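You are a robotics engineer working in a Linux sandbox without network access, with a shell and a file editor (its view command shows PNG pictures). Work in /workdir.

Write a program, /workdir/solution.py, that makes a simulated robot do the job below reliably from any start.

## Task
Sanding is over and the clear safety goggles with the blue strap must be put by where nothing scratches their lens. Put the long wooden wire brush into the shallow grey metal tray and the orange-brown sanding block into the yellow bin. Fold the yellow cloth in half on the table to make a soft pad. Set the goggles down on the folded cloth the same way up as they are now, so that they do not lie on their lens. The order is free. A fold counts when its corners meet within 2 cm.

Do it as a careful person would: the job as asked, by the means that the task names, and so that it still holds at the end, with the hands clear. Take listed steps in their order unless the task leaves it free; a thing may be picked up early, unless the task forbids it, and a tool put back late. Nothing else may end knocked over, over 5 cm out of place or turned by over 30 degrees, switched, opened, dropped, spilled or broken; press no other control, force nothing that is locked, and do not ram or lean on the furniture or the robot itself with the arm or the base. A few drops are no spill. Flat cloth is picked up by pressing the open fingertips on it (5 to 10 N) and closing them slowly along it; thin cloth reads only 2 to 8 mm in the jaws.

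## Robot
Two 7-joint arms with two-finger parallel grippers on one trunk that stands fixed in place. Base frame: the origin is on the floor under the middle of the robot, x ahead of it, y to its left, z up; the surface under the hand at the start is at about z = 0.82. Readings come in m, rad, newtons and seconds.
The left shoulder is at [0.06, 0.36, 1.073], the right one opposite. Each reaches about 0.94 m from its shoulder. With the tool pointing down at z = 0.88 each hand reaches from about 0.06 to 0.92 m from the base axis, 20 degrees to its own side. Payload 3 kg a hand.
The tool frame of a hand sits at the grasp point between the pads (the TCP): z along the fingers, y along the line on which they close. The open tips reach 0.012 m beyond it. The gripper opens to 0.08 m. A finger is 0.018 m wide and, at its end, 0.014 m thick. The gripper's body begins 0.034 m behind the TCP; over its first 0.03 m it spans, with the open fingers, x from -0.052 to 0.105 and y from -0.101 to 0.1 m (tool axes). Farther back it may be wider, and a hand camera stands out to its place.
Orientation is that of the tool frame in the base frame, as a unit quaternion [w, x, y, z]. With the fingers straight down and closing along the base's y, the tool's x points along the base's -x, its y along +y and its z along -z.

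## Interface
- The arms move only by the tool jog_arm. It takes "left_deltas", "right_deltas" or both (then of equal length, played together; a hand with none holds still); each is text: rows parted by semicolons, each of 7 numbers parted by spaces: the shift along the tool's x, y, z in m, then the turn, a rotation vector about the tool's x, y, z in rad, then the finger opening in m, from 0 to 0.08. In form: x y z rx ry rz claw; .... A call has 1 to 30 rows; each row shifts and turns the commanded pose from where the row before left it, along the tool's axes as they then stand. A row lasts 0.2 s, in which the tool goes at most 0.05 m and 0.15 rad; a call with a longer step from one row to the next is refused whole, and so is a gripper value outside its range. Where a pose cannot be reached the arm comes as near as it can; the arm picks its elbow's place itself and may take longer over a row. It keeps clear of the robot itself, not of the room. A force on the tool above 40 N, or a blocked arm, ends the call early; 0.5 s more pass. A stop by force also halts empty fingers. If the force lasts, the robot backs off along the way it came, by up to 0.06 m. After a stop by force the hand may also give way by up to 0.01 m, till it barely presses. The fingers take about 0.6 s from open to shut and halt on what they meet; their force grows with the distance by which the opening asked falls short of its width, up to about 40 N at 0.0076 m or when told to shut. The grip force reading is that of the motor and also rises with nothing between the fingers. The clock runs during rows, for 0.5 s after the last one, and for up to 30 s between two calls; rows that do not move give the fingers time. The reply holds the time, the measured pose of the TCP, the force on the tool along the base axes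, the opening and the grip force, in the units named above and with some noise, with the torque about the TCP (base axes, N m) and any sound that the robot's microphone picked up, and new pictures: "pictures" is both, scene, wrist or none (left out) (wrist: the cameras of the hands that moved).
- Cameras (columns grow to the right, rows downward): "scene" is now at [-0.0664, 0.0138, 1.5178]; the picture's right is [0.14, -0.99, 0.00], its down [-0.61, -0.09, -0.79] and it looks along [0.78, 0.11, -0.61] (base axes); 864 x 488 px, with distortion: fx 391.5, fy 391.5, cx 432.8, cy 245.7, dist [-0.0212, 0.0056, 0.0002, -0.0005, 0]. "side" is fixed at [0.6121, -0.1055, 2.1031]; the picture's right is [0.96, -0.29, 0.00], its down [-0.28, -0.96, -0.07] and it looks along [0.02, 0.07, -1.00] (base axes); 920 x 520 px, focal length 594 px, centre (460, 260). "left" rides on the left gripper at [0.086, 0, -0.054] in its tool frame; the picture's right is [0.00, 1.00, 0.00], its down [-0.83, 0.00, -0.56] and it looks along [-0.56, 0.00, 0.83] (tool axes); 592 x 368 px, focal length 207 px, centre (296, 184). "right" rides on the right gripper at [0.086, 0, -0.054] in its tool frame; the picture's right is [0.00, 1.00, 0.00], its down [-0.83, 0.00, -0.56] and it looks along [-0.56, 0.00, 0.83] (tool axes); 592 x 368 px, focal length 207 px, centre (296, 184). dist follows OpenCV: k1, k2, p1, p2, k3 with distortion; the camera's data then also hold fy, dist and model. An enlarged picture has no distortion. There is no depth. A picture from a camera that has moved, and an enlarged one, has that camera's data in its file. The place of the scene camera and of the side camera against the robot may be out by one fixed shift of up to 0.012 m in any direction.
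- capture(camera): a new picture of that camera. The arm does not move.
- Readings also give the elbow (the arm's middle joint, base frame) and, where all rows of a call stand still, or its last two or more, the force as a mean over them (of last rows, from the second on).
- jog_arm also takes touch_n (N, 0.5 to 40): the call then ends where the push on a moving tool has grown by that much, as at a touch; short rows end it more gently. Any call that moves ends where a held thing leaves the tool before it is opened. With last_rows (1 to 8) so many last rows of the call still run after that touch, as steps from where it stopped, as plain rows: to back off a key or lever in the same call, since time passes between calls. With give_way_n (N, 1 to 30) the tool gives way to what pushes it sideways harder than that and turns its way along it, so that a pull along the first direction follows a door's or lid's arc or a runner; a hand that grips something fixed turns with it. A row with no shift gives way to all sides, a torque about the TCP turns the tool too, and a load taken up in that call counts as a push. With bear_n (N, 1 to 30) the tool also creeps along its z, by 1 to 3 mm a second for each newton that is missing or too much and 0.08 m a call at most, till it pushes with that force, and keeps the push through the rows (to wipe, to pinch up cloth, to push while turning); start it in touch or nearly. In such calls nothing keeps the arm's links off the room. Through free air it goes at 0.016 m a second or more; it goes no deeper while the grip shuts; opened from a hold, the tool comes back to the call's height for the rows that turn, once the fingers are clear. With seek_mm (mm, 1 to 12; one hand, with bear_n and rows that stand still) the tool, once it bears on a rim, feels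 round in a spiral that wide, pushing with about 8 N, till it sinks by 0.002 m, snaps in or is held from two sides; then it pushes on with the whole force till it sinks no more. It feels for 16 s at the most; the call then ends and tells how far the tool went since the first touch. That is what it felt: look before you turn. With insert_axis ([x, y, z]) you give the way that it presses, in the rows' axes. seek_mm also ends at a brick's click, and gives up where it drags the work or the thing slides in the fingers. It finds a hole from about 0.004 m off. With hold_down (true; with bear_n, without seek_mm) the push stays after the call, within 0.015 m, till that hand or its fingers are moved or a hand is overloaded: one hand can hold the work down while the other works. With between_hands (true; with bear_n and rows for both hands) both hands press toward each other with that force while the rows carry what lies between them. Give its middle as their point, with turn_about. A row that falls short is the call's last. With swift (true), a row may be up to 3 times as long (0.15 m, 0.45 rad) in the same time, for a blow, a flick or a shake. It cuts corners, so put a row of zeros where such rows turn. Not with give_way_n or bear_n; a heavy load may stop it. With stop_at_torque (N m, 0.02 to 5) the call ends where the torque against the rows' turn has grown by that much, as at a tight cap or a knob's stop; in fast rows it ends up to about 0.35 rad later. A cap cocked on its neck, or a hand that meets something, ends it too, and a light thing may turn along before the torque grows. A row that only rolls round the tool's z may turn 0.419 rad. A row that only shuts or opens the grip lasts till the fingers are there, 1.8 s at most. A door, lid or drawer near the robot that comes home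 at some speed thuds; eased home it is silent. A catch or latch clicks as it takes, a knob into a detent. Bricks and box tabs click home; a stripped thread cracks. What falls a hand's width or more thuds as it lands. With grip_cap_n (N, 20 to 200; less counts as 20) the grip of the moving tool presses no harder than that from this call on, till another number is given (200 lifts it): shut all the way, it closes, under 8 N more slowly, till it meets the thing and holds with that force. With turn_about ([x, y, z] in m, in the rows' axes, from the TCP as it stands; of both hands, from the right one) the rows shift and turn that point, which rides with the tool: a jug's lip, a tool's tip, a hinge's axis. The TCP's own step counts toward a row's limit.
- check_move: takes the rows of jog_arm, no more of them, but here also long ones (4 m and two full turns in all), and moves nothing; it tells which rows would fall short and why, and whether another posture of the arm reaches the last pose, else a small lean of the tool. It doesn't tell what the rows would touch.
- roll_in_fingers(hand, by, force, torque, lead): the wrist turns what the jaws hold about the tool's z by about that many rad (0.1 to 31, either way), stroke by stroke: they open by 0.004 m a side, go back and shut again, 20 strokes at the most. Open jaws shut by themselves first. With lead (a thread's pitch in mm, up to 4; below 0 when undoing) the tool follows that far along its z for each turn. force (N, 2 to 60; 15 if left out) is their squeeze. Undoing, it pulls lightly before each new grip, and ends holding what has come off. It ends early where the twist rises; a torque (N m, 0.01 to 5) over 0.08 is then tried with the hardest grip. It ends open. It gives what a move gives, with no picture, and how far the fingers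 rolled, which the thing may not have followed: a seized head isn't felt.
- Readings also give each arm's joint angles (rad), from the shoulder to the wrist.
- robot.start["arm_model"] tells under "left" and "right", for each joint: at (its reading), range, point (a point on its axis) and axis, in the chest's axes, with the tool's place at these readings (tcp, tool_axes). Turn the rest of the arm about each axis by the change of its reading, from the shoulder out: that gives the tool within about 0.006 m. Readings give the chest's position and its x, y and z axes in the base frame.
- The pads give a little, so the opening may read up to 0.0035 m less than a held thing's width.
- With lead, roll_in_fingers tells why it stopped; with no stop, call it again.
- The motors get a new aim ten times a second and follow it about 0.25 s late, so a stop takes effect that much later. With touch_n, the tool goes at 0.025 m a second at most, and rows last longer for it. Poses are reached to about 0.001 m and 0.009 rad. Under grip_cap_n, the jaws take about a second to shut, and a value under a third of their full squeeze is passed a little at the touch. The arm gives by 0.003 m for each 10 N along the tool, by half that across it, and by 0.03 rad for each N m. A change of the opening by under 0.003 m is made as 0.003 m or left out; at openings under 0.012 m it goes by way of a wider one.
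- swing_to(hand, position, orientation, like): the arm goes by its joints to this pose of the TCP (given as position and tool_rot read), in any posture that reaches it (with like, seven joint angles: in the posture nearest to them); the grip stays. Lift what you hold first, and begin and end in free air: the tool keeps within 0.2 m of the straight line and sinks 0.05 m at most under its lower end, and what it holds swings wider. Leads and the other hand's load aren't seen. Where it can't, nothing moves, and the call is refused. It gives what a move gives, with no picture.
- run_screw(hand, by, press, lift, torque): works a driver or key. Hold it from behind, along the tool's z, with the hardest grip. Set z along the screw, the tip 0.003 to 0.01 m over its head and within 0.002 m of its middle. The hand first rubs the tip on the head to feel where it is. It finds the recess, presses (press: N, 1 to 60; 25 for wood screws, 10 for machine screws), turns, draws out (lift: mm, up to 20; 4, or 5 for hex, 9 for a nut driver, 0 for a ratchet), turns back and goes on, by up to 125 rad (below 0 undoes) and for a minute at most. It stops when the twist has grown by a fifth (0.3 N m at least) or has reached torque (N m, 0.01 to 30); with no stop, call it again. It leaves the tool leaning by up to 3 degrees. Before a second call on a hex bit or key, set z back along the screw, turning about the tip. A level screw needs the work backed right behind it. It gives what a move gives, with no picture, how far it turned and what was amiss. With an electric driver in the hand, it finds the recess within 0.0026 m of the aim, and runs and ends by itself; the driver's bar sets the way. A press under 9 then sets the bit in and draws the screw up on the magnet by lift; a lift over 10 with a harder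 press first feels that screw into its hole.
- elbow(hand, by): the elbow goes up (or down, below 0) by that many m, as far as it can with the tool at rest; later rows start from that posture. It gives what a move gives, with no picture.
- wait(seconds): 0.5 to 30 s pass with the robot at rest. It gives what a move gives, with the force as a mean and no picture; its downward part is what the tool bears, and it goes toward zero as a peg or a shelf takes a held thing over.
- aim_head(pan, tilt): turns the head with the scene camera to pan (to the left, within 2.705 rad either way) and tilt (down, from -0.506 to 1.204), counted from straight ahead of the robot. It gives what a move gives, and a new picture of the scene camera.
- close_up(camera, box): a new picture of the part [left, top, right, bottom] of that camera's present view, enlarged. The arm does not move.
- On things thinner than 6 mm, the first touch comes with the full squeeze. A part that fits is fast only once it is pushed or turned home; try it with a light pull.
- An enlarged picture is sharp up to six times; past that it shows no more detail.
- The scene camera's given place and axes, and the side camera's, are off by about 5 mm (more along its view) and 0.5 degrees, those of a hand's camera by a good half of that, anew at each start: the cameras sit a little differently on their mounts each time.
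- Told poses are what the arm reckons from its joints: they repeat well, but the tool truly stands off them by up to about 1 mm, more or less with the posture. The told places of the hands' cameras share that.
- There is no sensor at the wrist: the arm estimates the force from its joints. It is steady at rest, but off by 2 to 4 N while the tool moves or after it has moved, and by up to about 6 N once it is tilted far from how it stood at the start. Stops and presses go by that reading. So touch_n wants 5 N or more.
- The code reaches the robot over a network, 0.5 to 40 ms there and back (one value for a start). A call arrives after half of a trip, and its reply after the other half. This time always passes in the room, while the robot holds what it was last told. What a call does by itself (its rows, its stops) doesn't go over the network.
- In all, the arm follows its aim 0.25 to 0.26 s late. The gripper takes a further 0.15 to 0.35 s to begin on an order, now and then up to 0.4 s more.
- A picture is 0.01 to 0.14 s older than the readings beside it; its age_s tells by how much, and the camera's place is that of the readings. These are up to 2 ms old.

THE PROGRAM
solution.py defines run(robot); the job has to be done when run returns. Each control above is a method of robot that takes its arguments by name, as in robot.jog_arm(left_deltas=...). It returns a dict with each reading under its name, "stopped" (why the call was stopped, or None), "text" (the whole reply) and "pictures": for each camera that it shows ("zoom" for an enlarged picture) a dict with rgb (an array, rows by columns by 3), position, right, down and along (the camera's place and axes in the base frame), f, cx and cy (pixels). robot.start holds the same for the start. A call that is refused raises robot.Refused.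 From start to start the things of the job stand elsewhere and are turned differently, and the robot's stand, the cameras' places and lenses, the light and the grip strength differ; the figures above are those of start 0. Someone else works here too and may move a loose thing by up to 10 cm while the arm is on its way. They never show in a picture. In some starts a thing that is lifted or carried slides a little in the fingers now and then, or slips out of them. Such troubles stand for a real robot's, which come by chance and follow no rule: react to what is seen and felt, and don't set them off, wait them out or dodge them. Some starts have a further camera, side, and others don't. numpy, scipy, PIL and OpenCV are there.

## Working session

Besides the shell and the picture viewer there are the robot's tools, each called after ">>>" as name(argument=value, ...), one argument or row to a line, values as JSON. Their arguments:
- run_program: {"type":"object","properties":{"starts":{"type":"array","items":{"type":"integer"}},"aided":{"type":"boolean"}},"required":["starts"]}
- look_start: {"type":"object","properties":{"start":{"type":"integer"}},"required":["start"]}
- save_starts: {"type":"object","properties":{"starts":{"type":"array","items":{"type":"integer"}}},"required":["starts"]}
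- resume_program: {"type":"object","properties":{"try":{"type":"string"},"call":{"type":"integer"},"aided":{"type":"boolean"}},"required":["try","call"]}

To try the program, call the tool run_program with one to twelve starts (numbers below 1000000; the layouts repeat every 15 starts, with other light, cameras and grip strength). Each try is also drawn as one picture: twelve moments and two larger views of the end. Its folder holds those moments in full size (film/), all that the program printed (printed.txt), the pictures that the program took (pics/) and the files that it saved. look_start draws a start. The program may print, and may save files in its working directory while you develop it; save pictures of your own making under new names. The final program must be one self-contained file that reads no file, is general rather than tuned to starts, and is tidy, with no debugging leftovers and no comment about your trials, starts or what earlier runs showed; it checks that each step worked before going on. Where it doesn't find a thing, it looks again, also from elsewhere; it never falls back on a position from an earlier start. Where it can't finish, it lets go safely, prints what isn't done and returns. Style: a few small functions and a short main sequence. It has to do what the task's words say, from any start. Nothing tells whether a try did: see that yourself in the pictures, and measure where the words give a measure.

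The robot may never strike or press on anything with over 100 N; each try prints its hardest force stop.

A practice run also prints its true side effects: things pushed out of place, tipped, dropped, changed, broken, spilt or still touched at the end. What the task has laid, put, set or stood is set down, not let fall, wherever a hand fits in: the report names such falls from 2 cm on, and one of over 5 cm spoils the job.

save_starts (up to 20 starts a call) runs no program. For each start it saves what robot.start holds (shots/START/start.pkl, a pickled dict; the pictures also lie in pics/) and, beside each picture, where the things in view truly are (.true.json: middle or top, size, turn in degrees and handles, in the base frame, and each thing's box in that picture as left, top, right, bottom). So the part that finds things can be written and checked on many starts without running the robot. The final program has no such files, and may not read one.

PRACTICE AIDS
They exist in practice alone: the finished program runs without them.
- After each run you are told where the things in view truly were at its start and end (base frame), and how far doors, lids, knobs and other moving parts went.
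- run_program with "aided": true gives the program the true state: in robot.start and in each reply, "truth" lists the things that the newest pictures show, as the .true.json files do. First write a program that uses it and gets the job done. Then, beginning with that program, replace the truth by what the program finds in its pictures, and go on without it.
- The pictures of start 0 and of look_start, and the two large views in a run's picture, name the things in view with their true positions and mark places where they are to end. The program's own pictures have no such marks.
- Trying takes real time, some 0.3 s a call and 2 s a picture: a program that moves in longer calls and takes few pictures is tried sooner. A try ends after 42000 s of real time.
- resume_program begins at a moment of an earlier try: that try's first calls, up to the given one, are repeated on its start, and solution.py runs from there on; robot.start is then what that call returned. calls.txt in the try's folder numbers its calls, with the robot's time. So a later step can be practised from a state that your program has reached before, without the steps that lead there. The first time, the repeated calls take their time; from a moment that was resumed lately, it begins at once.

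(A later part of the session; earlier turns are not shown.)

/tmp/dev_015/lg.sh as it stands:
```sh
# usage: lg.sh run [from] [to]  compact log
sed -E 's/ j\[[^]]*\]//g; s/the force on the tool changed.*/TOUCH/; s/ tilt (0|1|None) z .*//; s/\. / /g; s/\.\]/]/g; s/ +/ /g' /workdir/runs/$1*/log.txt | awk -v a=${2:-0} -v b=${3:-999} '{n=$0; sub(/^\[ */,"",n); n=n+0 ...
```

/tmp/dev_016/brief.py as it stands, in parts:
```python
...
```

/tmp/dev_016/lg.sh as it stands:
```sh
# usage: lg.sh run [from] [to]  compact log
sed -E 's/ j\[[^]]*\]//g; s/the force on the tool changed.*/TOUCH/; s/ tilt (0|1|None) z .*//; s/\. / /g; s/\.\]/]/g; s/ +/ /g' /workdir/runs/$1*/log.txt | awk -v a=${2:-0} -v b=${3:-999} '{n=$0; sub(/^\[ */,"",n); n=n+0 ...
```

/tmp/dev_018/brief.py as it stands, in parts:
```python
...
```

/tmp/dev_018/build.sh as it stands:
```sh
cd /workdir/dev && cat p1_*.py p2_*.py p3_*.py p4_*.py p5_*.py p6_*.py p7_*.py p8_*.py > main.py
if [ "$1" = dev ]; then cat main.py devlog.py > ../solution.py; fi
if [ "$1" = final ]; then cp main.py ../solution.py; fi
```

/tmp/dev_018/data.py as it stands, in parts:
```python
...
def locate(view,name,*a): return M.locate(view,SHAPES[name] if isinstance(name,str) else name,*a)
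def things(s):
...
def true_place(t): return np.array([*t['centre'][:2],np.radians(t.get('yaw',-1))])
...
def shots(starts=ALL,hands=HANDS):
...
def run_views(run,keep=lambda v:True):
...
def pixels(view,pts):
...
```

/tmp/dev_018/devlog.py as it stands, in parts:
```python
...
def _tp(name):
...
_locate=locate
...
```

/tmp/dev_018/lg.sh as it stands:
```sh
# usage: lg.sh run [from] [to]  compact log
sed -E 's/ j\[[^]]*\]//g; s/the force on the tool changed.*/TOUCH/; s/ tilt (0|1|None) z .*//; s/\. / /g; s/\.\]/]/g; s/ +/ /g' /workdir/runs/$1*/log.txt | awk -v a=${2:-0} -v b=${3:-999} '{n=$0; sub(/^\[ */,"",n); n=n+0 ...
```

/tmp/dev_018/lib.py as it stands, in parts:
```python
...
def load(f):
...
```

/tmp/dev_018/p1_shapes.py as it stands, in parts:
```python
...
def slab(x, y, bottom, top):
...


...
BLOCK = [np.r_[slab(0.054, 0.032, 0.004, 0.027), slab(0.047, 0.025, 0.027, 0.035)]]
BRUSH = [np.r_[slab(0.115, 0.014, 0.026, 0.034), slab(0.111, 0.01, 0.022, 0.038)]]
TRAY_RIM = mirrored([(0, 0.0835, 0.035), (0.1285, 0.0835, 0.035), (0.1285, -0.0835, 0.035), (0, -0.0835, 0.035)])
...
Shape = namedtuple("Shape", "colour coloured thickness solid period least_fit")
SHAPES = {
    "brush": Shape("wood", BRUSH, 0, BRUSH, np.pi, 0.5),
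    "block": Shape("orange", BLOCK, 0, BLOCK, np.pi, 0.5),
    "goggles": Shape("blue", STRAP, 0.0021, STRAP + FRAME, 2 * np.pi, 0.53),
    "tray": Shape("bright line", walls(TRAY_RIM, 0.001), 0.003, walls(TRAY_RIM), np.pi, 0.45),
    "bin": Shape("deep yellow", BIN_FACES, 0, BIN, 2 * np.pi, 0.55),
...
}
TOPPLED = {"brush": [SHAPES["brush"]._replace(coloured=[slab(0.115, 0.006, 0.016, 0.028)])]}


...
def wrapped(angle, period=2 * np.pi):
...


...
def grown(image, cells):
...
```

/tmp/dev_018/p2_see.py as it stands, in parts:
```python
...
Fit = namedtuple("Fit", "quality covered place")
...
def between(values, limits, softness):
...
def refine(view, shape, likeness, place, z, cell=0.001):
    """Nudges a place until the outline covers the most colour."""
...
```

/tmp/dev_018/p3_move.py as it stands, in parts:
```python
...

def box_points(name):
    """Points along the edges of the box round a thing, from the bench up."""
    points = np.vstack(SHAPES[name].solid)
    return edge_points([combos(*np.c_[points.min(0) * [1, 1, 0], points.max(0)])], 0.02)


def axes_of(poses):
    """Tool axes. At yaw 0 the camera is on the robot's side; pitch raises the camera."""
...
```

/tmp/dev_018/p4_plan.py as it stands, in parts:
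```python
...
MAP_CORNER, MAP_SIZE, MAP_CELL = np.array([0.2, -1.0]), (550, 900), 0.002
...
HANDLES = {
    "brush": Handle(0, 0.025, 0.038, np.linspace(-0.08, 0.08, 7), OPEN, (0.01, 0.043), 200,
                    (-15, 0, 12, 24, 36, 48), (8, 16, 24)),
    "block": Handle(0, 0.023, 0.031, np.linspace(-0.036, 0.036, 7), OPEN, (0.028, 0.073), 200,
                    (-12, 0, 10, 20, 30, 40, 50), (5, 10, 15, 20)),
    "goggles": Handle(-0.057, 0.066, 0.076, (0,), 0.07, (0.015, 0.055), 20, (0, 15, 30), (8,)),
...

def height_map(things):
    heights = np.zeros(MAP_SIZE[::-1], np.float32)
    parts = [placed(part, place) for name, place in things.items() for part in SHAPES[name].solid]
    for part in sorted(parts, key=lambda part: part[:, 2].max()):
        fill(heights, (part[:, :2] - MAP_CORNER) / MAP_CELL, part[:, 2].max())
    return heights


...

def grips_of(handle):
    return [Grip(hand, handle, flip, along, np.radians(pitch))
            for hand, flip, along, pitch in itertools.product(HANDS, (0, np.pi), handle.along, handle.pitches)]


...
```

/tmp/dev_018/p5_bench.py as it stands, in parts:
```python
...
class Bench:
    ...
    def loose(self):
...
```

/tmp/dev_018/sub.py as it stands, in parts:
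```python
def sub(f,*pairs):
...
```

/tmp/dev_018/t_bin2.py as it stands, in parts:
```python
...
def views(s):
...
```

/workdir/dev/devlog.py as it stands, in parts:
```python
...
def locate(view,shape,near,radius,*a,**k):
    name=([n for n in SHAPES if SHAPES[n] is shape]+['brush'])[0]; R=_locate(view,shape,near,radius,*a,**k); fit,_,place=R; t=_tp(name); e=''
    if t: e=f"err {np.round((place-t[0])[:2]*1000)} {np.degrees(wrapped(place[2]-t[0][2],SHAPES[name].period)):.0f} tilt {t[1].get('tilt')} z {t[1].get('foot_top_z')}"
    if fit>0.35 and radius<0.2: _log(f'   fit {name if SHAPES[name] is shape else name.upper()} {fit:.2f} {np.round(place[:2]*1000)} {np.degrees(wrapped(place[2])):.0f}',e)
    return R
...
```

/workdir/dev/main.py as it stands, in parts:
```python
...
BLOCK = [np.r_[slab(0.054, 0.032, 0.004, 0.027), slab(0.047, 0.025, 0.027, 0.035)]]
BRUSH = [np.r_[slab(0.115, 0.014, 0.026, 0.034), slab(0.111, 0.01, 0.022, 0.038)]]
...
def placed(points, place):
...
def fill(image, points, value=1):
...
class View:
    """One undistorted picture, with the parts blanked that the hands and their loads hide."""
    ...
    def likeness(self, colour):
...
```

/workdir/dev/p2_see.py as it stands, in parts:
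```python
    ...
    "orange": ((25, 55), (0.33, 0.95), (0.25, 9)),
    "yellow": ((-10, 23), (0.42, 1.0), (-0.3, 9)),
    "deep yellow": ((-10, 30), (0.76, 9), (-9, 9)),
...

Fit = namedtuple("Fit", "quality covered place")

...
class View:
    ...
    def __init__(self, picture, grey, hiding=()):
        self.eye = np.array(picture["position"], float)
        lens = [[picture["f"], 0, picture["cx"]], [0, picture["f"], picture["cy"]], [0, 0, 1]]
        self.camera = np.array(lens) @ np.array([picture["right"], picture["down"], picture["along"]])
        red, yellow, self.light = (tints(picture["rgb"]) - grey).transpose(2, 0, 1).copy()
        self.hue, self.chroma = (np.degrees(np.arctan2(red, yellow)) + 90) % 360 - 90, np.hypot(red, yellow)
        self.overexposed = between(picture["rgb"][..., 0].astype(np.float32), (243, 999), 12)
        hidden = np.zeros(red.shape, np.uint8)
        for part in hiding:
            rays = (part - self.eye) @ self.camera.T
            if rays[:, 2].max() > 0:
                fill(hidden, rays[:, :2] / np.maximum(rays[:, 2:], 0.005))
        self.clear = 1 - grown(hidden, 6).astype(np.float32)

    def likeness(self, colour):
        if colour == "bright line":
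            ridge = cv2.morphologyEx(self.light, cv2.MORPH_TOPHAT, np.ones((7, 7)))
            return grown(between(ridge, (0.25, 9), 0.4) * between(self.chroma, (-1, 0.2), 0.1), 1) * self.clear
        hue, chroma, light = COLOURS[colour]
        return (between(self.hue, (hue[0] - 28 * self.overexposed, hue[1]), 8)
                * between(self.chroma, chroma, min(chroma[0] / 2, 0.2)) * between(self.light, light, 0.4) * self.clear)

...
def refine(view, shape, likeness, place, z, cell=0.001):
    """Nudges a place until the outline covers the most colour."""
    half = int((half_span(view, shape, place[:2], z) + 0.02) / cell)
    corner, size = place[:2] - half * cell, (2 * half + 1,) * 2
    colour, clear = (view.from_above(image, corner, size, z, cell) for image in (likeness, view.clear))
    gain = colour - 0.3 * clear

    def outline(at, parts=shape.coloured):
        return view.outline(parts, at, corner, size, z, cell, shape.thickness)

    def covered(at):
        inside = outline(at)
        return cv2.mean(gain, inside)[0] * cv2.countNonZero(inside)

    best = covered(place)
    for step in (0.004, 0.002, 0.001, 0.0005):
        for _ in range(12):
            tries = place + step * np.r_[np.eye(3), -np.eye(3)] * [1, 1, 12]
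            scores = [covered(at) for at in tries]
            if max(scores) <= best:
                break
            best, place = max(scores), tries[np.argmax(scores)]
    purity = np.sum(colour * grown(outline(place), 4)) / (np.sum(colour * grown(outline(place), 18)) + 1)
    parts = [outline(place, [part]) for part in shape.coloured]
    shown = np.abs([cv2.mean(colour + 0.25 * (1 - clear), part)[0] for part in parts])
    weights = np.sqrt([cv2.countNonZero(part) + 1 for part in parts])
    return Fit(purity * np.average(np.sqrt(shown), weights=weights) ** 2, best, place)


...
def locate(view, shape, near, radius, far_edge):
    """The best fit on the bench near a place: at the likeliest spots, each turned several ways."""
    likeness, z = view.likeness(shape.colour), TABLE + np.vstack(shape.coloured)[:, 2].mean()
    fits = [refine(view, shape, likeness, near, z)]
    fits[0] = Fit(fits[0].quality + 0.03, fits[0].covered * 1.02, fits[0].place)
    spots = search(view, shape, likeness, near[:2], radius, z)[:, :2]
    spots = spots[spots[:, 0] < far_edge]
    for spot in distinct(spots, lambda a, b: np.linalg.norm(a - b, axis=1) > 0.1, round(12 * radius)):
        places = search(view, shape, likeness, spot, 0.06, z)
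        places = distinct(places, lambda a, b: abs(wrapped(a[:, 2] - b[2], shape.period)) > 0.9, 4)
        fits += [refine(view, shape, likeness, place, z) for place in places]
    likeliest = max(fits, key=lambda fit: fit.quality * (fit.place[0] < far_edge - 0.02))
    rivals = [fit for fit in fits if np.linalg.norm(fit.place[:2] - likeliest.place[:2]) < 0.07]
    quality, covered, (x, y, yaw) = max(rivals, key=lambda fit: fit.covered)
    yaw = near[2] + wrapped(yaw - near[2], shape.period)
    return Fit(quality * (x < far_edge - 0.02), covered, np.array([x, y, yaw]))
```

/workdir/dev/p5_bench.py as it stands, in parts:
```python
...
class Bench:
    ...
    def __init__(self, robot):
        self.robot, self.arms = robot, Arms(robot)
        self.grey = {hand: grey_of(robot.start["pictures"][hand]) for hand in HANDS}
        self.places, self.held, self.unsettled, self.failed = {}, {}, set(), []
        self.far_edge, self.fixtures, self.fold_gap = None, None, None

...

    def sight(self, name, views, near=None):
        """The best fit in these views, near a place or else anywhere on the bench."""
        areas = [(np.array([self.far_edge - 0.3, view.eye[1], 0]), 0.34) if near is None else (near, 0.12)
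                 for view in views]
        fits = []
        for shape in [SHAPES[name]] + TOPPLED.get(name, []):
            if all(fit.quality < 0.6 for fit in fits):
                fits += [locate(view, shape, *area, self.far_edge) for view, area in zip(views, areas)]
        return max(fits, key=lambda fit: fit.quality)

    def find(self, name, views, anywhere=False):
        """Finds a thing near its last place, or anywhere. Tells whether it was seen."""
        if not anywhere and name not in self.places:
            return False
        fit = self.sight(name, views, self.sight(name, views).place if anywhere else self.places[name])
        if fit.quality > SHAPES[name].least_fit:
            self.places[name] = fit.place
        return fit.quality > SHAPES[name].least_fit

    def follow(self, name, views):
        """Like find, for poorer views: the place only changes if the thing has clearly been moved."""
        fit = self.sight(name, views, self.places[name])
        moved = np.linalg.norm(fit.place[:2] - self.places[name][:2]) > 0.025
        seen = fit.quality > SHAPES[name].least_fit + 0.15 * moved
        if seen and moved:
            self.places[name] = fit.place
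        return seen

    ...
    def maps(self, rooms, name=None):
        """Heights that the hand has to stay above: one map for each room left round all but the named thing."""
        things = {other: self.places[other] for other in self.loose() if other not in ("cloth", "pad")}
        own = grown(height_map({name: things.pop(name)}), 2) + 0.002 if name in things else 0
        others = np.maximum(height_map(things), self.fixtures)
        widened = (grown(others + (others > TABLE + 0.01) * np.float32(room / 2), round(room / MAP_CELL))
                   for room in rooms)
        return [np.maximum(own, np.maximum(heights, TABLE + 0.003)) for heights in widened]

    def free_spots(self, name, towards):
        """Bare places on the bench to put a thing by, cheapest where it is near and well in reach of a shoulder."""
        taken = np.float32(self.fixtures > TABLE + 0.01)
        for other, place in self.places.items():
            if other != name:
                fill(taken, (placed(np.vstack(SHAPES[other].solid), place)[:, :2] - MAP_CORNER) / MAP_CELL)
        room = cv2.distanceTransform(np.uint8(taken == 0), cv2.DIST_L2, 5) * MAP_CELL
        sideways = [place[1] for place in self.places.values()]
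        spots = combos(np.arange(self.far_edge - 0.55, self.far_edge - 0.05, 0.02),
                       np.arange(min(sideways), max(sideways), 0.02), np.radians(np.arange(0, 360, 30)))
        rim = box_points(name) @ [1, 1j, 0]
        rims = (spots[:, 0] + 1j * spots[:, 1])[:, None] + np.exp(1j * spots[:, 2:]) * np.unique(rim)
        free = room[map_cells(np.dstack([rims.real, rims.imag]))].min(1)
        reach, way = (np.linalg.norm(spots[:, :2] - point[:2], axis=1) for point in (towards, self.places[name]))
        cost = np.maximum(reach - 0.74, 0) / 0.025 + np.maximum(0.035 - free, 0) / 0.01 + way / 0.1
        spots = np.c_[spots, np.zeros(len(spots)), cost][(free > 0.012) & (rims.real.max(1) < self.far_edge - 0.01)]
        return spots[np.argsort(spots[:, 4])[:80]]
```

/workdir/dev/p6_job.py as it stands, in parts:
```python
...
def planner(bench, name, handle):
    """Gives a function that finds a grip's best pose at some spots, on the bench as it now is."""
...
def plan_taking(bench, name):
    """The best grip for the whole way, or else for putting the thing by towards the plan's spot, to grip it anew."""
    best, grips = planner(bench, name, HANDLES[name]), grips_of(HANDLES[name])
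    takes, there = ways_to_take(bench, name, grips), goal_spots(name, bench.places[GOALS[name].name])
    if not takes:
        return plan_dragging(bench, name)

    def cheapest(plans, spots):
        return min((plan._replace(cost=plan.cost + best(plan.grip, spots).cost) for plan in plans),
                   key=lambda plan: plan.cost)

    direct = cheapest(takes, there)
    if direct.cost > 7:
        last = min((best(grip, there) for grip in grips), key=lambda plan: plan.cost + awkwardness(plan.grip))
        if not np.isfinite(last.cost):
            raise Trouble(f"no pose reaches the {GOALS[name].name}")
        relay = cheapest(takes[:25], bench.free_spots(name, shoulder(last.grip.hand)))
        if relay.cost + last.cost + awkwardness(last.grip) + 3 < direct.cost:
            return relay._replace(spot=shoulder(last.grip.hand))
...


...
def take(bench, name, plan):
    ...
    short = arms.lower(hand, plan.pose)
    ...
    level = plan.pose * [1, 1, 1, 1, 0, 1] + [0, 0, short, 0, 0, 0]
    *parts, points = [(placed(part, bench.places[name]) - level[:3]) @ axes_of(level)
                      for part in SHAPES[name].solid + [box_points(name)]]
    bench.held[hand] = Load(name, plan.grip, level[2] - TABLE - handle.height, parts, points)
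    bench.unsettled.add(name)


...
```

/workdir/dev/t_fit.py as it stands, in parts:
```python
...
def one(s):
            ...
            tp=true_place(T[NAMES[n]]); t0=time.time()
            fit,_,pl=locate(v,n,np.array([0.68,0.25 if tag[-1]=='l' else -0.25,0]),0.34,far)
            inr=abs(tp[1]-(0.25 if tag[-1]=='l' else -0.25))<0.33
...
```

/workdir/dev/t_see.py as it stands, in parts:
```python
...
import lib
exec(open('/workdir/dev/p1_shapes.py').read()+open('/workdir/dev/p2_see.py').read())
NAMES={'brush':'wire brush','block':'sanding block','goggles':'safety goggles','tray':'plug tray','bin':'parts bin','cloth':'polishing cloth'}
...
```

```bash
cd /workdir && python3 dev/brief.py 019 | cut -c1-260; sh dev/lg.sh 019_start2 12 33 | grep -v "fit \(cloth\|goggles\|tray\|brush\|BRUSH\)\| view \(left\|right\)$\|let_go" | cut -c1-130; for s in 1 10; do sh dev/lg.sh 019_start$s/ 0 0 >/dev/null 2>&1; grep "fit block" runs/019_start$s/log.txt | tail -5 | cut -c1-120; ls runs/019_start$s/pics/*.png | tail -7 | xargs -n1 basename | tr '\n' ' '; echo; done; cat dev/mont.py
```

```text
1(L1) 10:takebl 13:THUD 13:!test drop 2 24:!cannot see the block | result cannot see the block {'block'} / calls 24 t 65.1 cpu 31
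2(L2) 10:takebl 12:THUD 12:!test drop 0 24:takebl 31:put | result None set() / calls 32 t 82.6 cpu 23
4(L4) 10:takebl 11:!it slipped out of the jaws 21:mv block(78,-13) 23:!the jaws missed the block 35:takebl 43:put | result None set() / calls 44 t 110.3 cpu 26
6(L6) 10:takebl 12:THUD 12:!test drop 0 27:takebl 34:put | result None set() / calls 35 t 91.0 cpu 27
7(L7) 10:takebl 13:!test drop 1 21:!no hand reaches the block 72:!the fingertips did not land on the block | result None {'block'} / calls 80 t 185.8 cpu 98
10(L10) 10:takebl 12:THUD 12:!test drop 0 23:!cannot see the block | result cannot see the block {'block'} / calls 23 t 62.1 cpu 30
12(L12) 10:takebl 11:!it slipped out of the jaws 24:takebl 32:put | result None set() / calls 33 t 80.1 cpu 19
14(L14) 10:takebl 11:!it slipped out of the jaws 24:takebl 32:put | result None set() / calls 33 t 83.6 cpu 22
[ 12 38.9] rx2 709 -352 962 ypr 44 10 5 w80.1 F[1, 2, 0] heard: thud
[ 12 38.9] put TROUBLE test drop 0
[ 13 40.4] rx2 709 -352 962 ypr 44 10 5 w0.0 F[1, 0, -2] 
[ 14 42.1] rx2 709 -352 962 ypr 44 10 5 w79.5 F[1, 0, -2] 
[ 15 45.0] lx11 440 240 1220 ypr 0 -10 0 w80.1 F[1, 0, 0] | rx11 460 -270 1220 ypr -0 -10 0 w79.5 F[0, 0, 1] 
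[ 17 45.0] fit block 0.85 [ 746 -350] 39 err [ 3 -12] -9 tilt 7 z [0.824, 0.868]
[ 17 45.0] fit block 0.73 [ 751 -343] 48 err [ 8 -5] -0 tilt 7 z [0.824, 0.868]
[ 17 45.0] fit bin 0.78 [ 749 -330] -139 err [-7 11] -2
[ 17 45.0] fit bin 0.88 [ 752 -344] -136 err [-4 -3] 1
[ 17 45.0] plan_taking cost 4.9 right s-24 728 -366 849 ypr 39 0 -5 r0.569 0.1s
[ 18 52.1] lx10 441 561 1199 ypr -35 -0 -0 w80.1 F[2, 1, 0] 
[ 19 55.1] rx12 727 -366 980 ypr 39 0 -5 w79.5 F[2, 1, 0] 
[ 20 55.1] fit bin 0.85 [ 762 -341] -136 err [6 0] 1
[ 20 55.1] fit block 0.75 [ 752 -330] 49 err [9 8] 1 tilt 7 z [0.824, 0.868]
[ 21 57.2] rx3 736 -349 981 ypr 50 -0 0 w79.5 F[1, -1, 0] 
[ 22 62.5] rx24 737 -349 871 ypr 49 -0 -0 w79.5 F[2, 0, 1] {'touch_n': 8} 
[ 23 65.2] rx11 737 -349 851 ypr 49 0 -0 w79.5 F[1, 0, 1] {'touch_n': 5} 
[ 24 67.1] rx2 737 -349 851 ypr 49 0 -0 w67.8 F[2, 1, 0] {'grip_cap_n': 200} 
[ 24 67.1] take done ['block']
[ 24 67.1] plan_putting cost 0.4 right s-24 718 -343 855 ypr 44 0 0 r0.570 0.0s
[ 25 68.9] rx6 718 -344 975 ypr 44 0 0 w68.1 F[1, 1, -2] 
[ 26 68.9] view right HELD block at [-13 0 6] yaw -0 tilt 7
[ 26 68.9] fit bin 0.62 [ 760 -347] -137 err [ 4 -6] -0
[ 26 68.9] plan_putting cost 0.4 right s-24 734 -355 855 ypr 43 0 0 r0.586 0.0s
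[ 27 71.7] rx7 735 -355 973 ypr 43 -0 -0 w68.1 F[2, -1, -2] 
[ 28 76.6] rx22 736 -355 873 ypr 43 0 0 w68.1 F[2, 0, -1] {'touch_n': 8} 
[ 29 79.5] rx12 734 -355 853 ypr 43 0 0 w68.1 F[2, -1, -1] {'touch_n': 5} 
[ 30 80.7] rx2 734 -355 853 ypr 43 -0 -0 w80.1 F[1, 0, -1] 
[ 31 82.6] rx7 734 -354 986 ypr 43 -0 -0 w80.1 F[1, 1, 0] 
[ 31 82.6] put done ['right']
[ 32 82.6] fit block 0.76 [ 752 -340] 46 err [8 6] 3 tilt 6 z [0.824, 0.866]
[ 32 82.6] fit bin 0.86 [ 760 -344] -137 err [ 4 -3] -0
[ 32 82.6] put_away done ['block']
[  3   2.2]    fit block 0.86 [840.  45.] 47 err [10.  3.] -0 tilt 0 z [0.82, 0.855]
[  6  24.1]    fit block 0.94 [834.  43.] 45 err [4. 1.] -2 tilt 0 z [0.82, 0.855]
[ 18  50.0]    fit block 0.44 [ 935. -167.] 13 err [60.  5.] -20 tilt 92 z [0.819, 0.888]
[ 21  57.3]    fit block 0.43 [ 910. -162.] 27 err [35. 10.] -6 tilt 92 z [0.819, 0.888]
[ 21  57.3]    fit block 0.46 [ 910. -161.] 29 err [35. 11.] -4 tilt 92 z [0.819, 0.888]
007_right.png 022_left.png 023_right.png 026_left.png 027_right.png 030_left.png 031_right.png 
[  3   2.9]    fit block 0.90 [ 668. -226.] -47 err [12.  4.] -1 tilt 0 z [0.82, 0.855]
[  6  24.4]    fit block 1.01 [ 661. -232.] -47 err [ 5. -2.] -1 tilt 0 z [0.82, 0.855]
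[ 20  55.1]    fit block 0.44 [ 848. -385.] -17 err [ 34. -11.] -19 tilt 92 z [0.823, 0.892]
[ 20  55.1]    fit block 0.47 [ 848. -385.] -17 err [ 34. -11.] -19 tilt 92 z [0.823, 0.892]
[ 23  62.1]    fit block 0.36 [ 855. -344.] 36 err [41. 30.] 34 tilt 92 z [0.823, 0.892]
007_right.png 020_left.png 021_right.png 024_left.png 025_right.png 028_left.png 029_right.png 
import sys,cv2,numpy as np,os
out=sys.argv[1]; cols=int(sys.argv[2]); w=int(sys.argv[3]); fs=sys.argv[4:]
ims=[]
for f in fs:
    im=cv2.imread(f); h=int(w*0.6)
    s=min(w/im.shape[1],h/im.shape[0]); im=cv2.resize(im,None,fx=s,fy=s,interpolation=cv2.INTER_AREA if s<1 else cv2.INTER_CUBIC)
    c=np.zeros((h,w,3),np.uint8); c[:im.shape[0],:im.shape[1]]=im[:h,:w]
    cv2.putText(c,os.path.basename(f)[:-4],(5,18),0,0.55,(0,0,255),2); ims.append(c)
while len(ims)%cols: ims.append(np.zeros_like(ims[0]))
cv2.imwrite(out,np.vstack([np.hstack(ims[i:i+cols]) for i in range(0,len(ims),cols)]))
```

```bash
cd /workdir && python3 dev/mont.py dev/m.jpg 3 592 runs/019_start1/pics/{023_right,027_right,031_right}.png runs/019_start10/pics/{021_right,025_right,029_right}.png; cat runs/019_start1/pics/027_right.json | head -c 600
```

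```text
{"position": [0.6344, -0.2804, 1.2044], "right": [0.0041, 1.0, 0.0055], "down": [0.8267, -0.0064, 0.5627], "along": [0.5628, 0.0023, -0.8267], "f": 206.9, "cx": 296.0, "cy": 184.0, "age_s": 0.024}
```

View /workdir/dev/m.jpg

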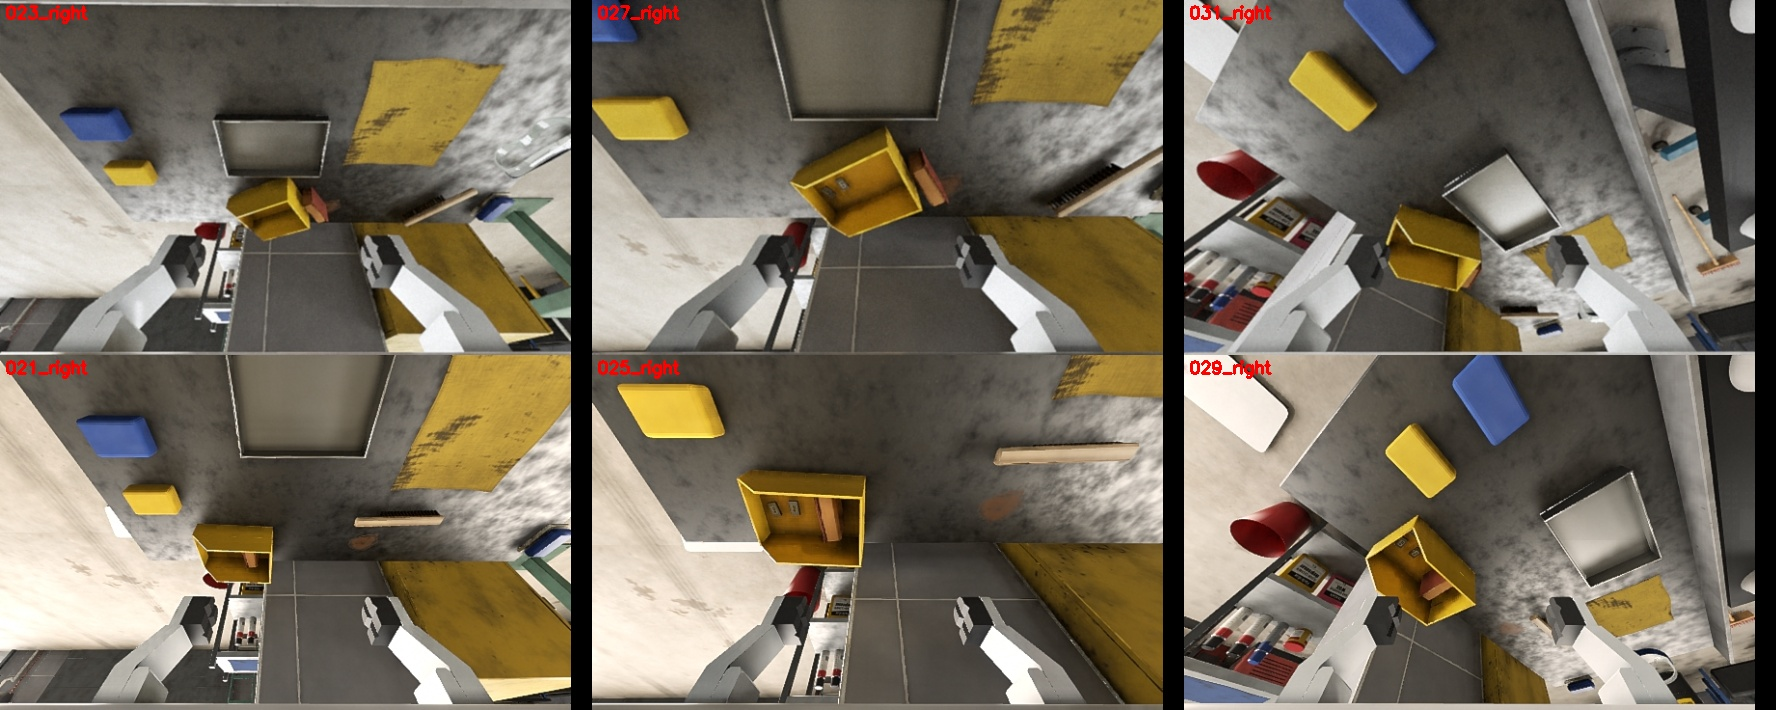

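```bash
cd /workdir && sh dev/lg.sh 019_start7 64 80 | grep -v "fit \(cloth\|goggles\|tray\|brush\|BRUSH\)\| view \(left\|right\)$\|let_go" | cut -c1-130; cd dev; python3 - <<'EOF'
from data import *
tiles=[]
for run,ns in (('019_start1/',(17,18,20,21)),('019_start10',(16,17,19,20))):
    import glob
    d='/workdir/runs/'+run.rstrip('/'); V=pickle.load(open(d+'/views.pkl','rb')); P=[p for p in sorted(glob.glob(d+'/pics/*.png')) if '/000_' not in p]
    for v,f in list(zip(V,P))[-6:-2]:
        t=v['truth'].get('sanding block')
        if not t: continue
        p=lib.load(f[:-4]); w=View(p,v['grey'],v['hiding']); c=pixels(w,np.array([t['centre']]))[0].round().astype(int)
        sl=np.s_[max(c[1]-32,0):c[1]+32,max(c[0]-32,0):c[0]+32]
        if p['rgb'][sl].shape[:2]!=(64,64): continue
        hue=cv2.applyColorMap(np.uint8(np.clip(w.hue[sl],0,100)*2.55),cv2.COLORMAP_JET)*(w.chroma[sl]>0.3)[...,None]
        tiles.append(cv2.resize(np.vstack([p['rgb'][sl][...,::-1],np.uint8(hue),np.uint8(np.dstack([w.likeness('orange')[sl]*255]*3))]),None,fx=3,fy=3,interpolation=cv2.INTER_NEAREST))
        m=(w.hue[sl]>55)&(w.hue[sl]<120)&(w.chroma[sl]>0.3)
        if m.sum()>10: print(os.path.basename(f),m.sum(),[np.percentile(x[sl][m],[10,50,90]).round(2).tolist() for x in (w.hue,w.chroma,w.light)])
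cv2.imwrite('m.jpg',np.hstack(tiles))
EOF
```

```text
[ 64 150.7] lx8 440 241 1220 ypr -0 -10 -0 w79.9 F[-3, -1, -1] | rx8 460 -270 1219 ypr -0 -10 -0 w79.5 F[1, -3, -1] 
[ 66 150.7] fit block 0.53 [ 666 -612] -83 err [-121 -287] 27
[ 66 150.7] fit bin 0.92 [ 821 -341] 65 err [-8 10] -4
[ 66 150.7] fit bin 0.82 [ 828 -345] 70 err [-1 6] 1
[ 66 150.7] plan_taking cost 4.2 right s0 666 -612 881 ypr -23 -25 0 r0.491 RELAY 0.1s
[ 67 158.3] lx10 440 561 1200 ypr -34 -0 -0 w79.9 F[-2, -1, 0] 
[ 68 161.4] rx13 666 -613 1009 ypr -23 -25 0 w79.5 F[-2, -1, -1] 
[ 69 161.4] fit block 0.58 [ 657 -601] -89 err [-130 -276] 21
[ 70 163.0] rx2 657 -599 1011 ypr -22 -25 -0 w12.2 F[0, -2, -2] 
[ 71 168.7] rx26 658 -602 890 ypr -22 -25 0 w12.2 F[-1, -1, -2] {'touch_n': 8} 
[ 72 171.6] rx12 656 -600 870 ypr -22 -25 -0 w12.2 F[0, -1, 0] {'touch_n': 5} 
[ 72 171.6] drag TROUBLE the fingertips did not land on the block
[ 73 173.1] rx2 656 -600 871 ypr -22 -25 -0 w79.7 F[0, -2, -1] 
[ 74 175.1] rx7 658 -601 1001 ypr -22 -25 -0 w79.9 F[0, -1, -1] 
[ 75 178.2] lx13 440 240 1219 ypr -0 -10 0 w79.9 F[0, -1, -2] | rx13 461 -270 1221 ypr -0 -10 -0 w79.9 F[1, -1, 0] 
[ 77 178.2] fit bin 0.92 [ 821 -342] 65 err [-8 9] -4
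[ 77 178.2] fit bin 0.83 [ 829 -343] 71 err [-0 8] 2
[ 78 185.8] lx8 700 270 1150 ypr 0 -0 0 w79.9 F[-2, 0, 0] | rx8 720 -278 1148 ypr 0 0 0 w79.9 F[0, -2, 0] 
[ 80 185.8] fit bin 0.46 [ 818 -341] 67 err [-11 10] -2
[ 80 185.8] fit bin 0.85 [ 827 -348] 69 err [-2 3] -0
[ 80 185.8] fit block 0.85 [ 790 -325] 70 err [3 0] -0
[ 80 185.8] put_away done ['block']
022_left.png 883 [[63.97, 74.31, 76.8], [0.45, 0.61, 0.64], [-0.31, 0.3, 0.39]]
023_right.png 347 [[60.01, 71.51, 75.78], [0.43, 0.61, 0.66], [-0.29, 0.38, 0.51]]
026_left.png 2093 [[71.19, 74.91, 77.61], [0.53, 0.62, 0.64], [0.09, 0.34, 0.38]]
027_right.png 344 [[59.08, 68.86, 75.22], [0.4, 0.58, 0.68], [-0.22, 0.26, 0.4]]
025_right.png 39 [[55.61, 59.57, 64.08], [0.5, 0.57, 0.62], [0.1, 0.35, 0.45]]
```

View /workdir/dev/m.jpg

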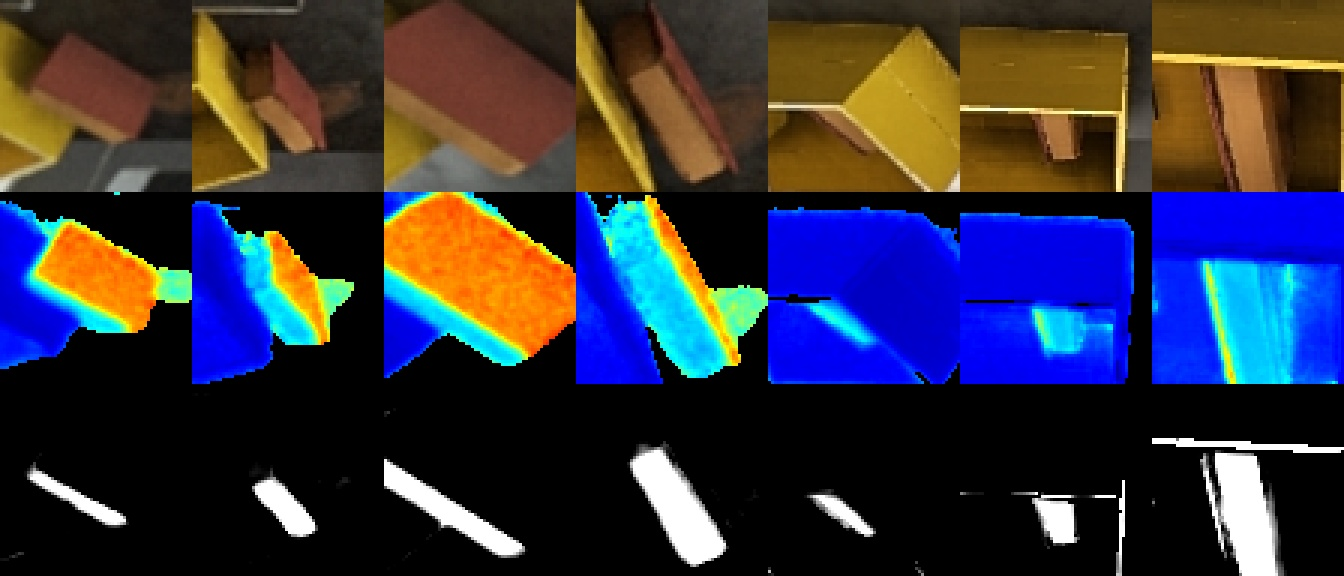

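```bash
cd /workdir/dev; python3 - <<'EOF'
from data import *
tiles=[]
for tag,p,w,T,v in run_views('019_start7',lambda v:v['n'] in (66,69)):
    tiles.append(np.vstack([p['rgb'][...,::-1],np.uint8(np.dstack([w.likeness('orange')*255]*3))]))
    c=pixels(w,np.array([[0.65,-0.6,0.86]]))[0].round().astype(int); sl=np.s_[c[1]-6:c[1]+6,c[0]-6:c[0]+6]
    print(tag,v['grey'],[np.percentile(x[sl],[10,50,90]).round(2).tolist() for x in (w.hue,w.chroma,w.light)],p['rgb'][sl].mean((0,1)))
cv2.imwrite('m.jpg',np.hstack(tiles))
EOF
```

```text
019_start7:66:084_right [0.02865696 0.06537147 4.4420853 ] [[3.78, 4.19, 4.83], [0.88, 0.92, 0.95], [1.12, 1.13, 1.13]] [254.25       230.11111111  81.72222222]
019_start7:69:088_right [0.02865696 0.06537147 4.4420853 ] [[6.46, 6.87, 7.22], [0.91, 0.92, 0.94], [1.1, 1.11, 1.11]] [248.74305556 215.54166667  75.98611111]
```

View /workdir/dev/m.jpg

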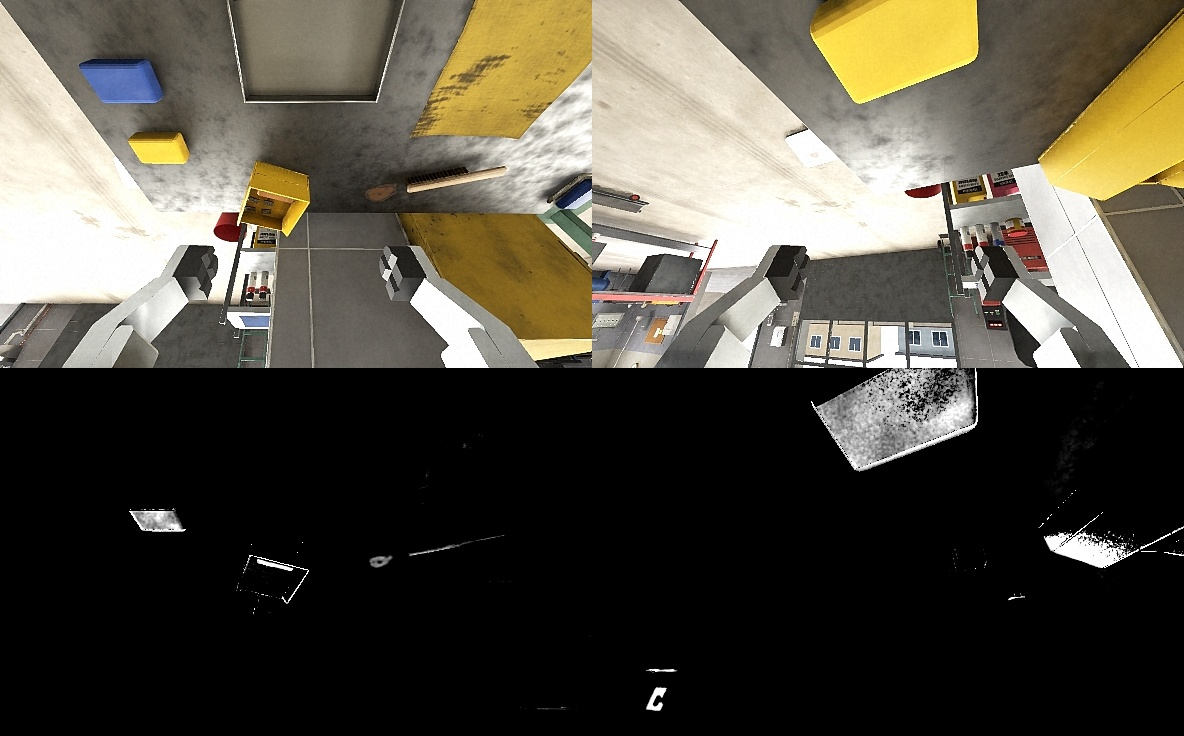

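```bash
cd /workdir/dev; python3 - <<'EOF'
from data import *
def mask(w,parts,place):
    m=np.zeros(w.hue.shape,np.uint8)
    for part in parts:
        P=placed(part,place); r=(P-w.eye)@w.camera.T
        if r[:,2].min()<0.02: return m
        fill(m,pixels(w,P))
    return cv2.erode(m,np.ones((3,3)))&(w.clear>0)
B,S,W=[],[],[]
def add(tag,w,T):
    for nm,L,parts in (('sanding block',B,BLOCK),('wire brush',W,BRUSH)):
        t=T.get(nm)
        if t and t['centre'][2]<0.842:
            m=(mask(w,parts,true_place(t))>0)&(w.overexposed>0.5)
            if m.sum()>40: L.append((tag,m.sum(),np.median(w.hue[m]),np.percentile(w.chroma[m],90)))
    m=(w.overexposed>0.5)&(w.chroma>0.55)&(w.hue<20)&(w.hue>-10); m=cv2.erode(np.uint8(m),np.ones((7,7)))>0
    if m.sum()>100: S.append((tag,m.sum(),np.median(w.hue[m]),np.percentile(w.chroma[m],10)))
for tag,p,w,T in shots(): add(tag,w,T)
for r in sorted(glob.glob('/workdir/runs/01[568]_*')):
    for tag,p,w,T,v in run_views(os.path.basename(r),lambda v:v['n']<26): add(tag,w,T)
for n,L in (('block',B),('brush',W),('yellow',S)):
    a=np.array([x[2:] for x in L]); print(n,len(L),'hue',np.percentile(a[:,0],[0,10,50,90,100]).round(0),'chroma',np.percentile(a[:,1],[0,10,50,90,100]).round(2))
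print([ (x[0],round(float(x[2])),round(float(x[3]),2)) for x in sorted(B,key=lambda x:-x[3])[:6]])
EOF
```

```text
block 6 hue [24. 25. 29. 31. 31.] chroma [0.44 0.45 0.46 0.47 0.47]
brush 12 hue [11. 16. 25. 50. 54.] chroma [0.05 0.07 0.15 0.21 0.23]
yellow 18 hue [1. 4. 6. 7. 9.] chroma [0.7  0.79 0.89 1.27 1.32]
[('015_start35:18:024_left', 30, 0.47), ('130l', 31, 0.47), ('6l', 31, 0.47), ('015_start35:12:015_left', 26, 0.46), ('015_start35:2:002_left', 29, 0.45), ('015_start35:6:007_left', 24, 0.44)]
```

```bash
cd /workdir/dev && python3 - <<'EOF'
from sub import sub
sub('p1_shapes.py',
'''BRUSH = [''','''BLOCK_ON_EDGE = [slab(0.054, 0.016, 0.002, 0.067)]
BRUSH = [''',
'''TOPPLED = {"brush": [SHAPES["brush"]._replace(coloured=[slab(0.115, 0.006, 0.016, 0.028)])]}
''','''TOPPLED = {  # the other ways that a thing may lie after a fall
    "brush": [SHAPES["brush"]._replace(coloured=[slab(0.115, 0.006, 0.016, 0.028)])],
    "block": [Shape("orange or red", parts, 0, parts, np.pi, 0.5) for parts in (BLOCK_ON_EDGE, BLOCK)],
}
''')
sub('p2_see.py',
'''    "yellow": ((-10, 23)''','''    "orange or red": ((25, 85), (0.4, 0.95), (-0.5, 9)),
    "yellow": ((-10, 23)''',
'''Fit = namedtuple("Fit", "quality covered place")''','''Fit = namedtuple("Fit", "quality covered place shape")''',
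'''        self.overexposed = between(picture["rgb"][..., 0].astype(np.float32), (243, 999), 12)
''','''        self.washed_out = between(picture["rgb"][..., 0].astype(np.float32), (243, 999), 12) * (self.chroma < 0.6)
''',
'''28 * self.overexposed''','''28 * self.washed_out''',
'''weights=weights) ** 2, best, place)''','''weights=weights) ** 2, best, place, shape)''',
'''    fits = [refine(view, shape, likeness, near, z)]
    fits[0] = Fit(fits[0].quality + 0.03, fits[0].covered * 1.02, fits[0].place)
''','''    unmoved = refine(view, shape, likeness, near, z)
    fits = [unmoved._replace(quality=unmoved.quality + 0.03, covered=unmoved.covered * 1.02)]
''',
'''    quality, covered, (x, y, yaw) = max(rivals, key=lambda fit: fit.covered)
    yaw = near[2] + wrapped(yaw - near[2], shape.period)
    return Fit(quality * (x < far_edge - 0.02), covered, np.array([x, y, yaw]))
''','''    best = max(rivals, key=lambda fit: fit.covered)
    place = np.r_[best.place[:2], near[2] + wrapped(best.place[2] - near[2], shape.period)]
    return best._replace(quality=best.quality * (place[0] < far_edge - 0.02), place=place)
''')
sub('p3_move.py',
'''def box_points(name):''','''def box_points(shape):''',
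'''np.vstack(SHAPES[name].solid)
    return edge_points''','''np.vstack(shape.solid)
    return edge_points''')
sub('p4_plan.py',
'''def height_map(things):
    heights = np.zeros(MAP_SIZE[::-1], np.float32)
    parts = [placed(part, place) for name, place in things.items() for part in SHAPES[name].solid]
''','''def height_map(parts):
    heights = np.zeros(MAP_SIZE[::-1], np.float32)
''',
'''def grips_of(handle):''','''def handle_of(name, shape):
    """A thing is gripped higher by as much as it now stands taller."""
    handle, taller = HANDLES[name], np.vstack(shape.solid)[:, 2].max() - np.vstack(SHAPES[name].solid)[:, 2].max()
    return handle._replace(height=handle.height + taller, top=handle.top + taller)


def grips_of(handle):''')
sub('p5_bench.py',
'''        self.places, self.held, self.unsettled, self.failed = {}, {}, set(), []
''','''        self.places, self.shapes = {}, dict(SHAPES)
        self.held, self.unsettled, self.failed = {}, set(), []
''',
'''    def sight(self, name, views, near=None):''','''    def parts(self, name):
        return [placed(part, self.places[name]) for part in self.shapes[name].solid]

    def sight(self, name, views, near=None):''',
'''        if fit.quality > SHAPES[name].least_fit:
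            self.places[name] = fit.place
        return fit.quality > SHAPES[name].least_fit
''','''        if fit.quality > fit.shape.least_fit:
            self.places[name], self.shapes[name] = fit.place, fit.shape
        return fit.quality > fit.shape.least_fit
''',
'''        seen = fit.quality > SHAPES[name].least_fit + 0.15 * moved
        if seen and moved:
            self.places[name] = fit.place
''','''        seen = fit.quality > fit.shape.least_fit + 0.15 * moved
        if seen and moved:
            self.places[name], self.shapes[name] = fit.place, fit.shape
''',
'''        things = {other: self.places[other] for other in self.loose() if other not in ("cloth", "pad")}
        own = grown(height_map({name: things.pop(name)}), 2) + 0.002 if name in things else 0
        others = np.maximum(height_map(things), self.fixtures)
''','''        things = {other: self.parts(other) for other in self.loose() if other not in ("cloth", "pad")}
        own = grown(height_map(things.pop(name)), 2) + 0.002 if name in things else 0
        others = np.maximum(height_map(sum(things.values(), [])), self.fixtures)
''',
'''        for other, place in self.places.items():
            if other != name:
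                fill(taken, (placed(np.vstack(SHAPES[other].solid), place)[:, :2] - MAP_CORNER) / MAP_CELL)
''','''        for other in set(self.places) - {name}:
            fill(taken, (np.vstack(self.parts(other))[:, :2] - MAP_CORNER) / MAP_CELL)
''',
'''rim = box_points(name) @''','''rim = box_points(self.shapes[name]) @''')
sub('p6_job.py',
'''    best, grips = planner(bench, name, HANDLES[name]), grips_of(HANDLES[name])
''','''    handle = handle_of(name, bench.shapes[name])
    best, grips = planner(bench, name, handle), grips_of(handle)
''',
'''    *parts, points = [(placed(part, bench.places[name]) - level[:3]) @ axes_of(level)
                      for part in SHAPES[name].solid + [box_points(name)]]
''','''    box = placed(box_points(bench.shapes[name]), bench.places[name])
    *parts, points = [(part - level[:3]) @ axes_of(level) for part in bench.parts(name) + [box]]
''')
sub('devlog.py',
'''    name=([n for n in SHAPES if SHAPES[n] is shape]+['brush'])[0]; R=_locate(view,shape,near,radius,*a,**k); fit,_,place=R; t=_tp(name); e=\'\'''',
'''    name=([n for n in SHAPES if SHAPES[n] is shape]+[n for n in TOPPLED if any(s is shape for s in TOPPLED[n])])[0]; R=_locate(view,shape,near,radius,*a,**k); fit,_,place,_=R; t=_tp(name); e=\'\'''',
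'''else name.upper()}''','''else name.upper()+str(int(shape.solid is BLOCK))}''')
EOF
sh build.sh dev; sed -i 's/fit,_,pl=locate/fit,_,pl,_=locate/' t_fit.py; cat > t_top.py <<'EOF'
# usage: t_top.py run nmin  -> fits of all block postures, near the truth and anywhere
import sys; sys.path.insert(0,'/workdir/dev')
from data import *
d='/workdir/runs/'+sys.argv[1]; V=pickle.load(open(d+'/views.pkl','rb')); P=[p for p in sorted(glob.glob(d+'/pics/*.png')) if '/000_' not in p]
for v,f in zip(V,P):
    t=v['truth'].get('sanding block')
    if not int(sys.argv[2])<=v['n']<=int(sys.argv[3]) or not t: continue
    w=View(lib.load(f[:-4]),v['grey'],v['hiding']); far=things(int(d.split('start')[1]))['body repair table top']['top'][0]+0.308; tp=true_place(t); o=[]
    for sh in [SHAPES['block']]+TOPPLED['block']:
        q,_,pl,_=M.locate(w,sh,np.array([far-0.3,w.eye[1],0]),0.34,far); o.append(f'{q:.2f}({(pl-tp)[0]*1e3:.0f},{(pl-tp)[1]*1e3:.0f},{np.degrees(wrapped(pl[2]-tp[2],np.pi)):.0f})')
    print(v['n'],v['hand'][0],'tilt',t['tilt'],*o)
EOF
python3 t_top.py 019_start1 14 24; python3 t_top.py 019_start10 14 24; python3 t_top.py 019_start7 14 22;  python3 t_top.py 019_start7 66 69; python3 t_top.py 019_start2 14 32
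```

```text
17 l tilt 92 0.03(6,398,-37) 0.92(-13,7,1) 0.80(11,-13,7)
18 r tilt 92 0.41(59,4,-20) 0.83(6,1,6) 0.79(38,9,-6)
20 l tilt 92 0.16(29,-5,82) 0.96(-11,5,1) 0.84(2,-22,-22)
21 r tilt 92 0.43(35,10,-4) 0.82(1,1,1) 0.68(28,20,1)
23 l tilt 92 0.29(69,-36,-31) 0.92(-8,1,-0) 0.80(27,-11,24)
24 r tilt 92 0.03(-157,-441,-33) 0.15(-29,-23,18) 0.03(-157,-453,-33)
16 l tilt 92 0.03(-200,612,-2) 0.12(-88,404,-31) 0.10(-54,376,-31)
17 r tilt 92 0.00(84,6,88) 0.37(45,-4,-4) 0.00(85,6,88)
19 l tilt 92 0.03(-26,388,-52) 0.03(-36,417,-56) 0.03(-282,645,-2)
20 r tilt 92 0.42(34,-11,-19) 0.62(21,-1,-2) 0.57(42,-10,-16)
22 l tilt 92 0.08(-4,428,-2) 0.00(27,439,-77) 0.00(44,442,-87)
23 r tilt 92 0.32(58,42,34) 0.57(29,8,7) 0.62(53,23,5)
17 l tilt 0 0.05(14,321,86) 0.13(-68,359,81) 0.13(-23,337,81)
18 r tilt 0 0.21(31,-7,-33) 0.14(2,-29,-69) 0.22(32,-7,-31)
20 l tilt 0 0.07(0,346,60) 0.07(-18,380,54) 0.06(4,351,60)
21 r tilt 0 0.81(4,0,-1) 0.85(-1,2,-1) 0.81(5,2,-2)
66 r tilt 0 0.21(28,-9,-33) 0.13(8,-25,-79) 0.23(41,-16,45)
69 r tilt 0 0.03(-223,-249,-70) 0.42(106,-95,-32) 0.02(-155,-97,-75)
16 l tilt 7 0.08(141,378,-69) 0.08(9,183,87) 0.04(127,377,-67)
17 r tilt 7 0.71(9,-3,-1) 0.69(-9,6,-0) 0.79(14,6,-4)
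20 r tilt 7 0.71(10,8,3) 0.57(-0,-12,31) 0.80(15,12,1)
26 r tilt 7 0.33(100,-9,-41) 0.31(43,-3,88) 0.36(95,-11,-31)
32 r tilt 6 0.73(7,5,-0) 0.57(2,-11,36) 0.83(10,7,-0)
```

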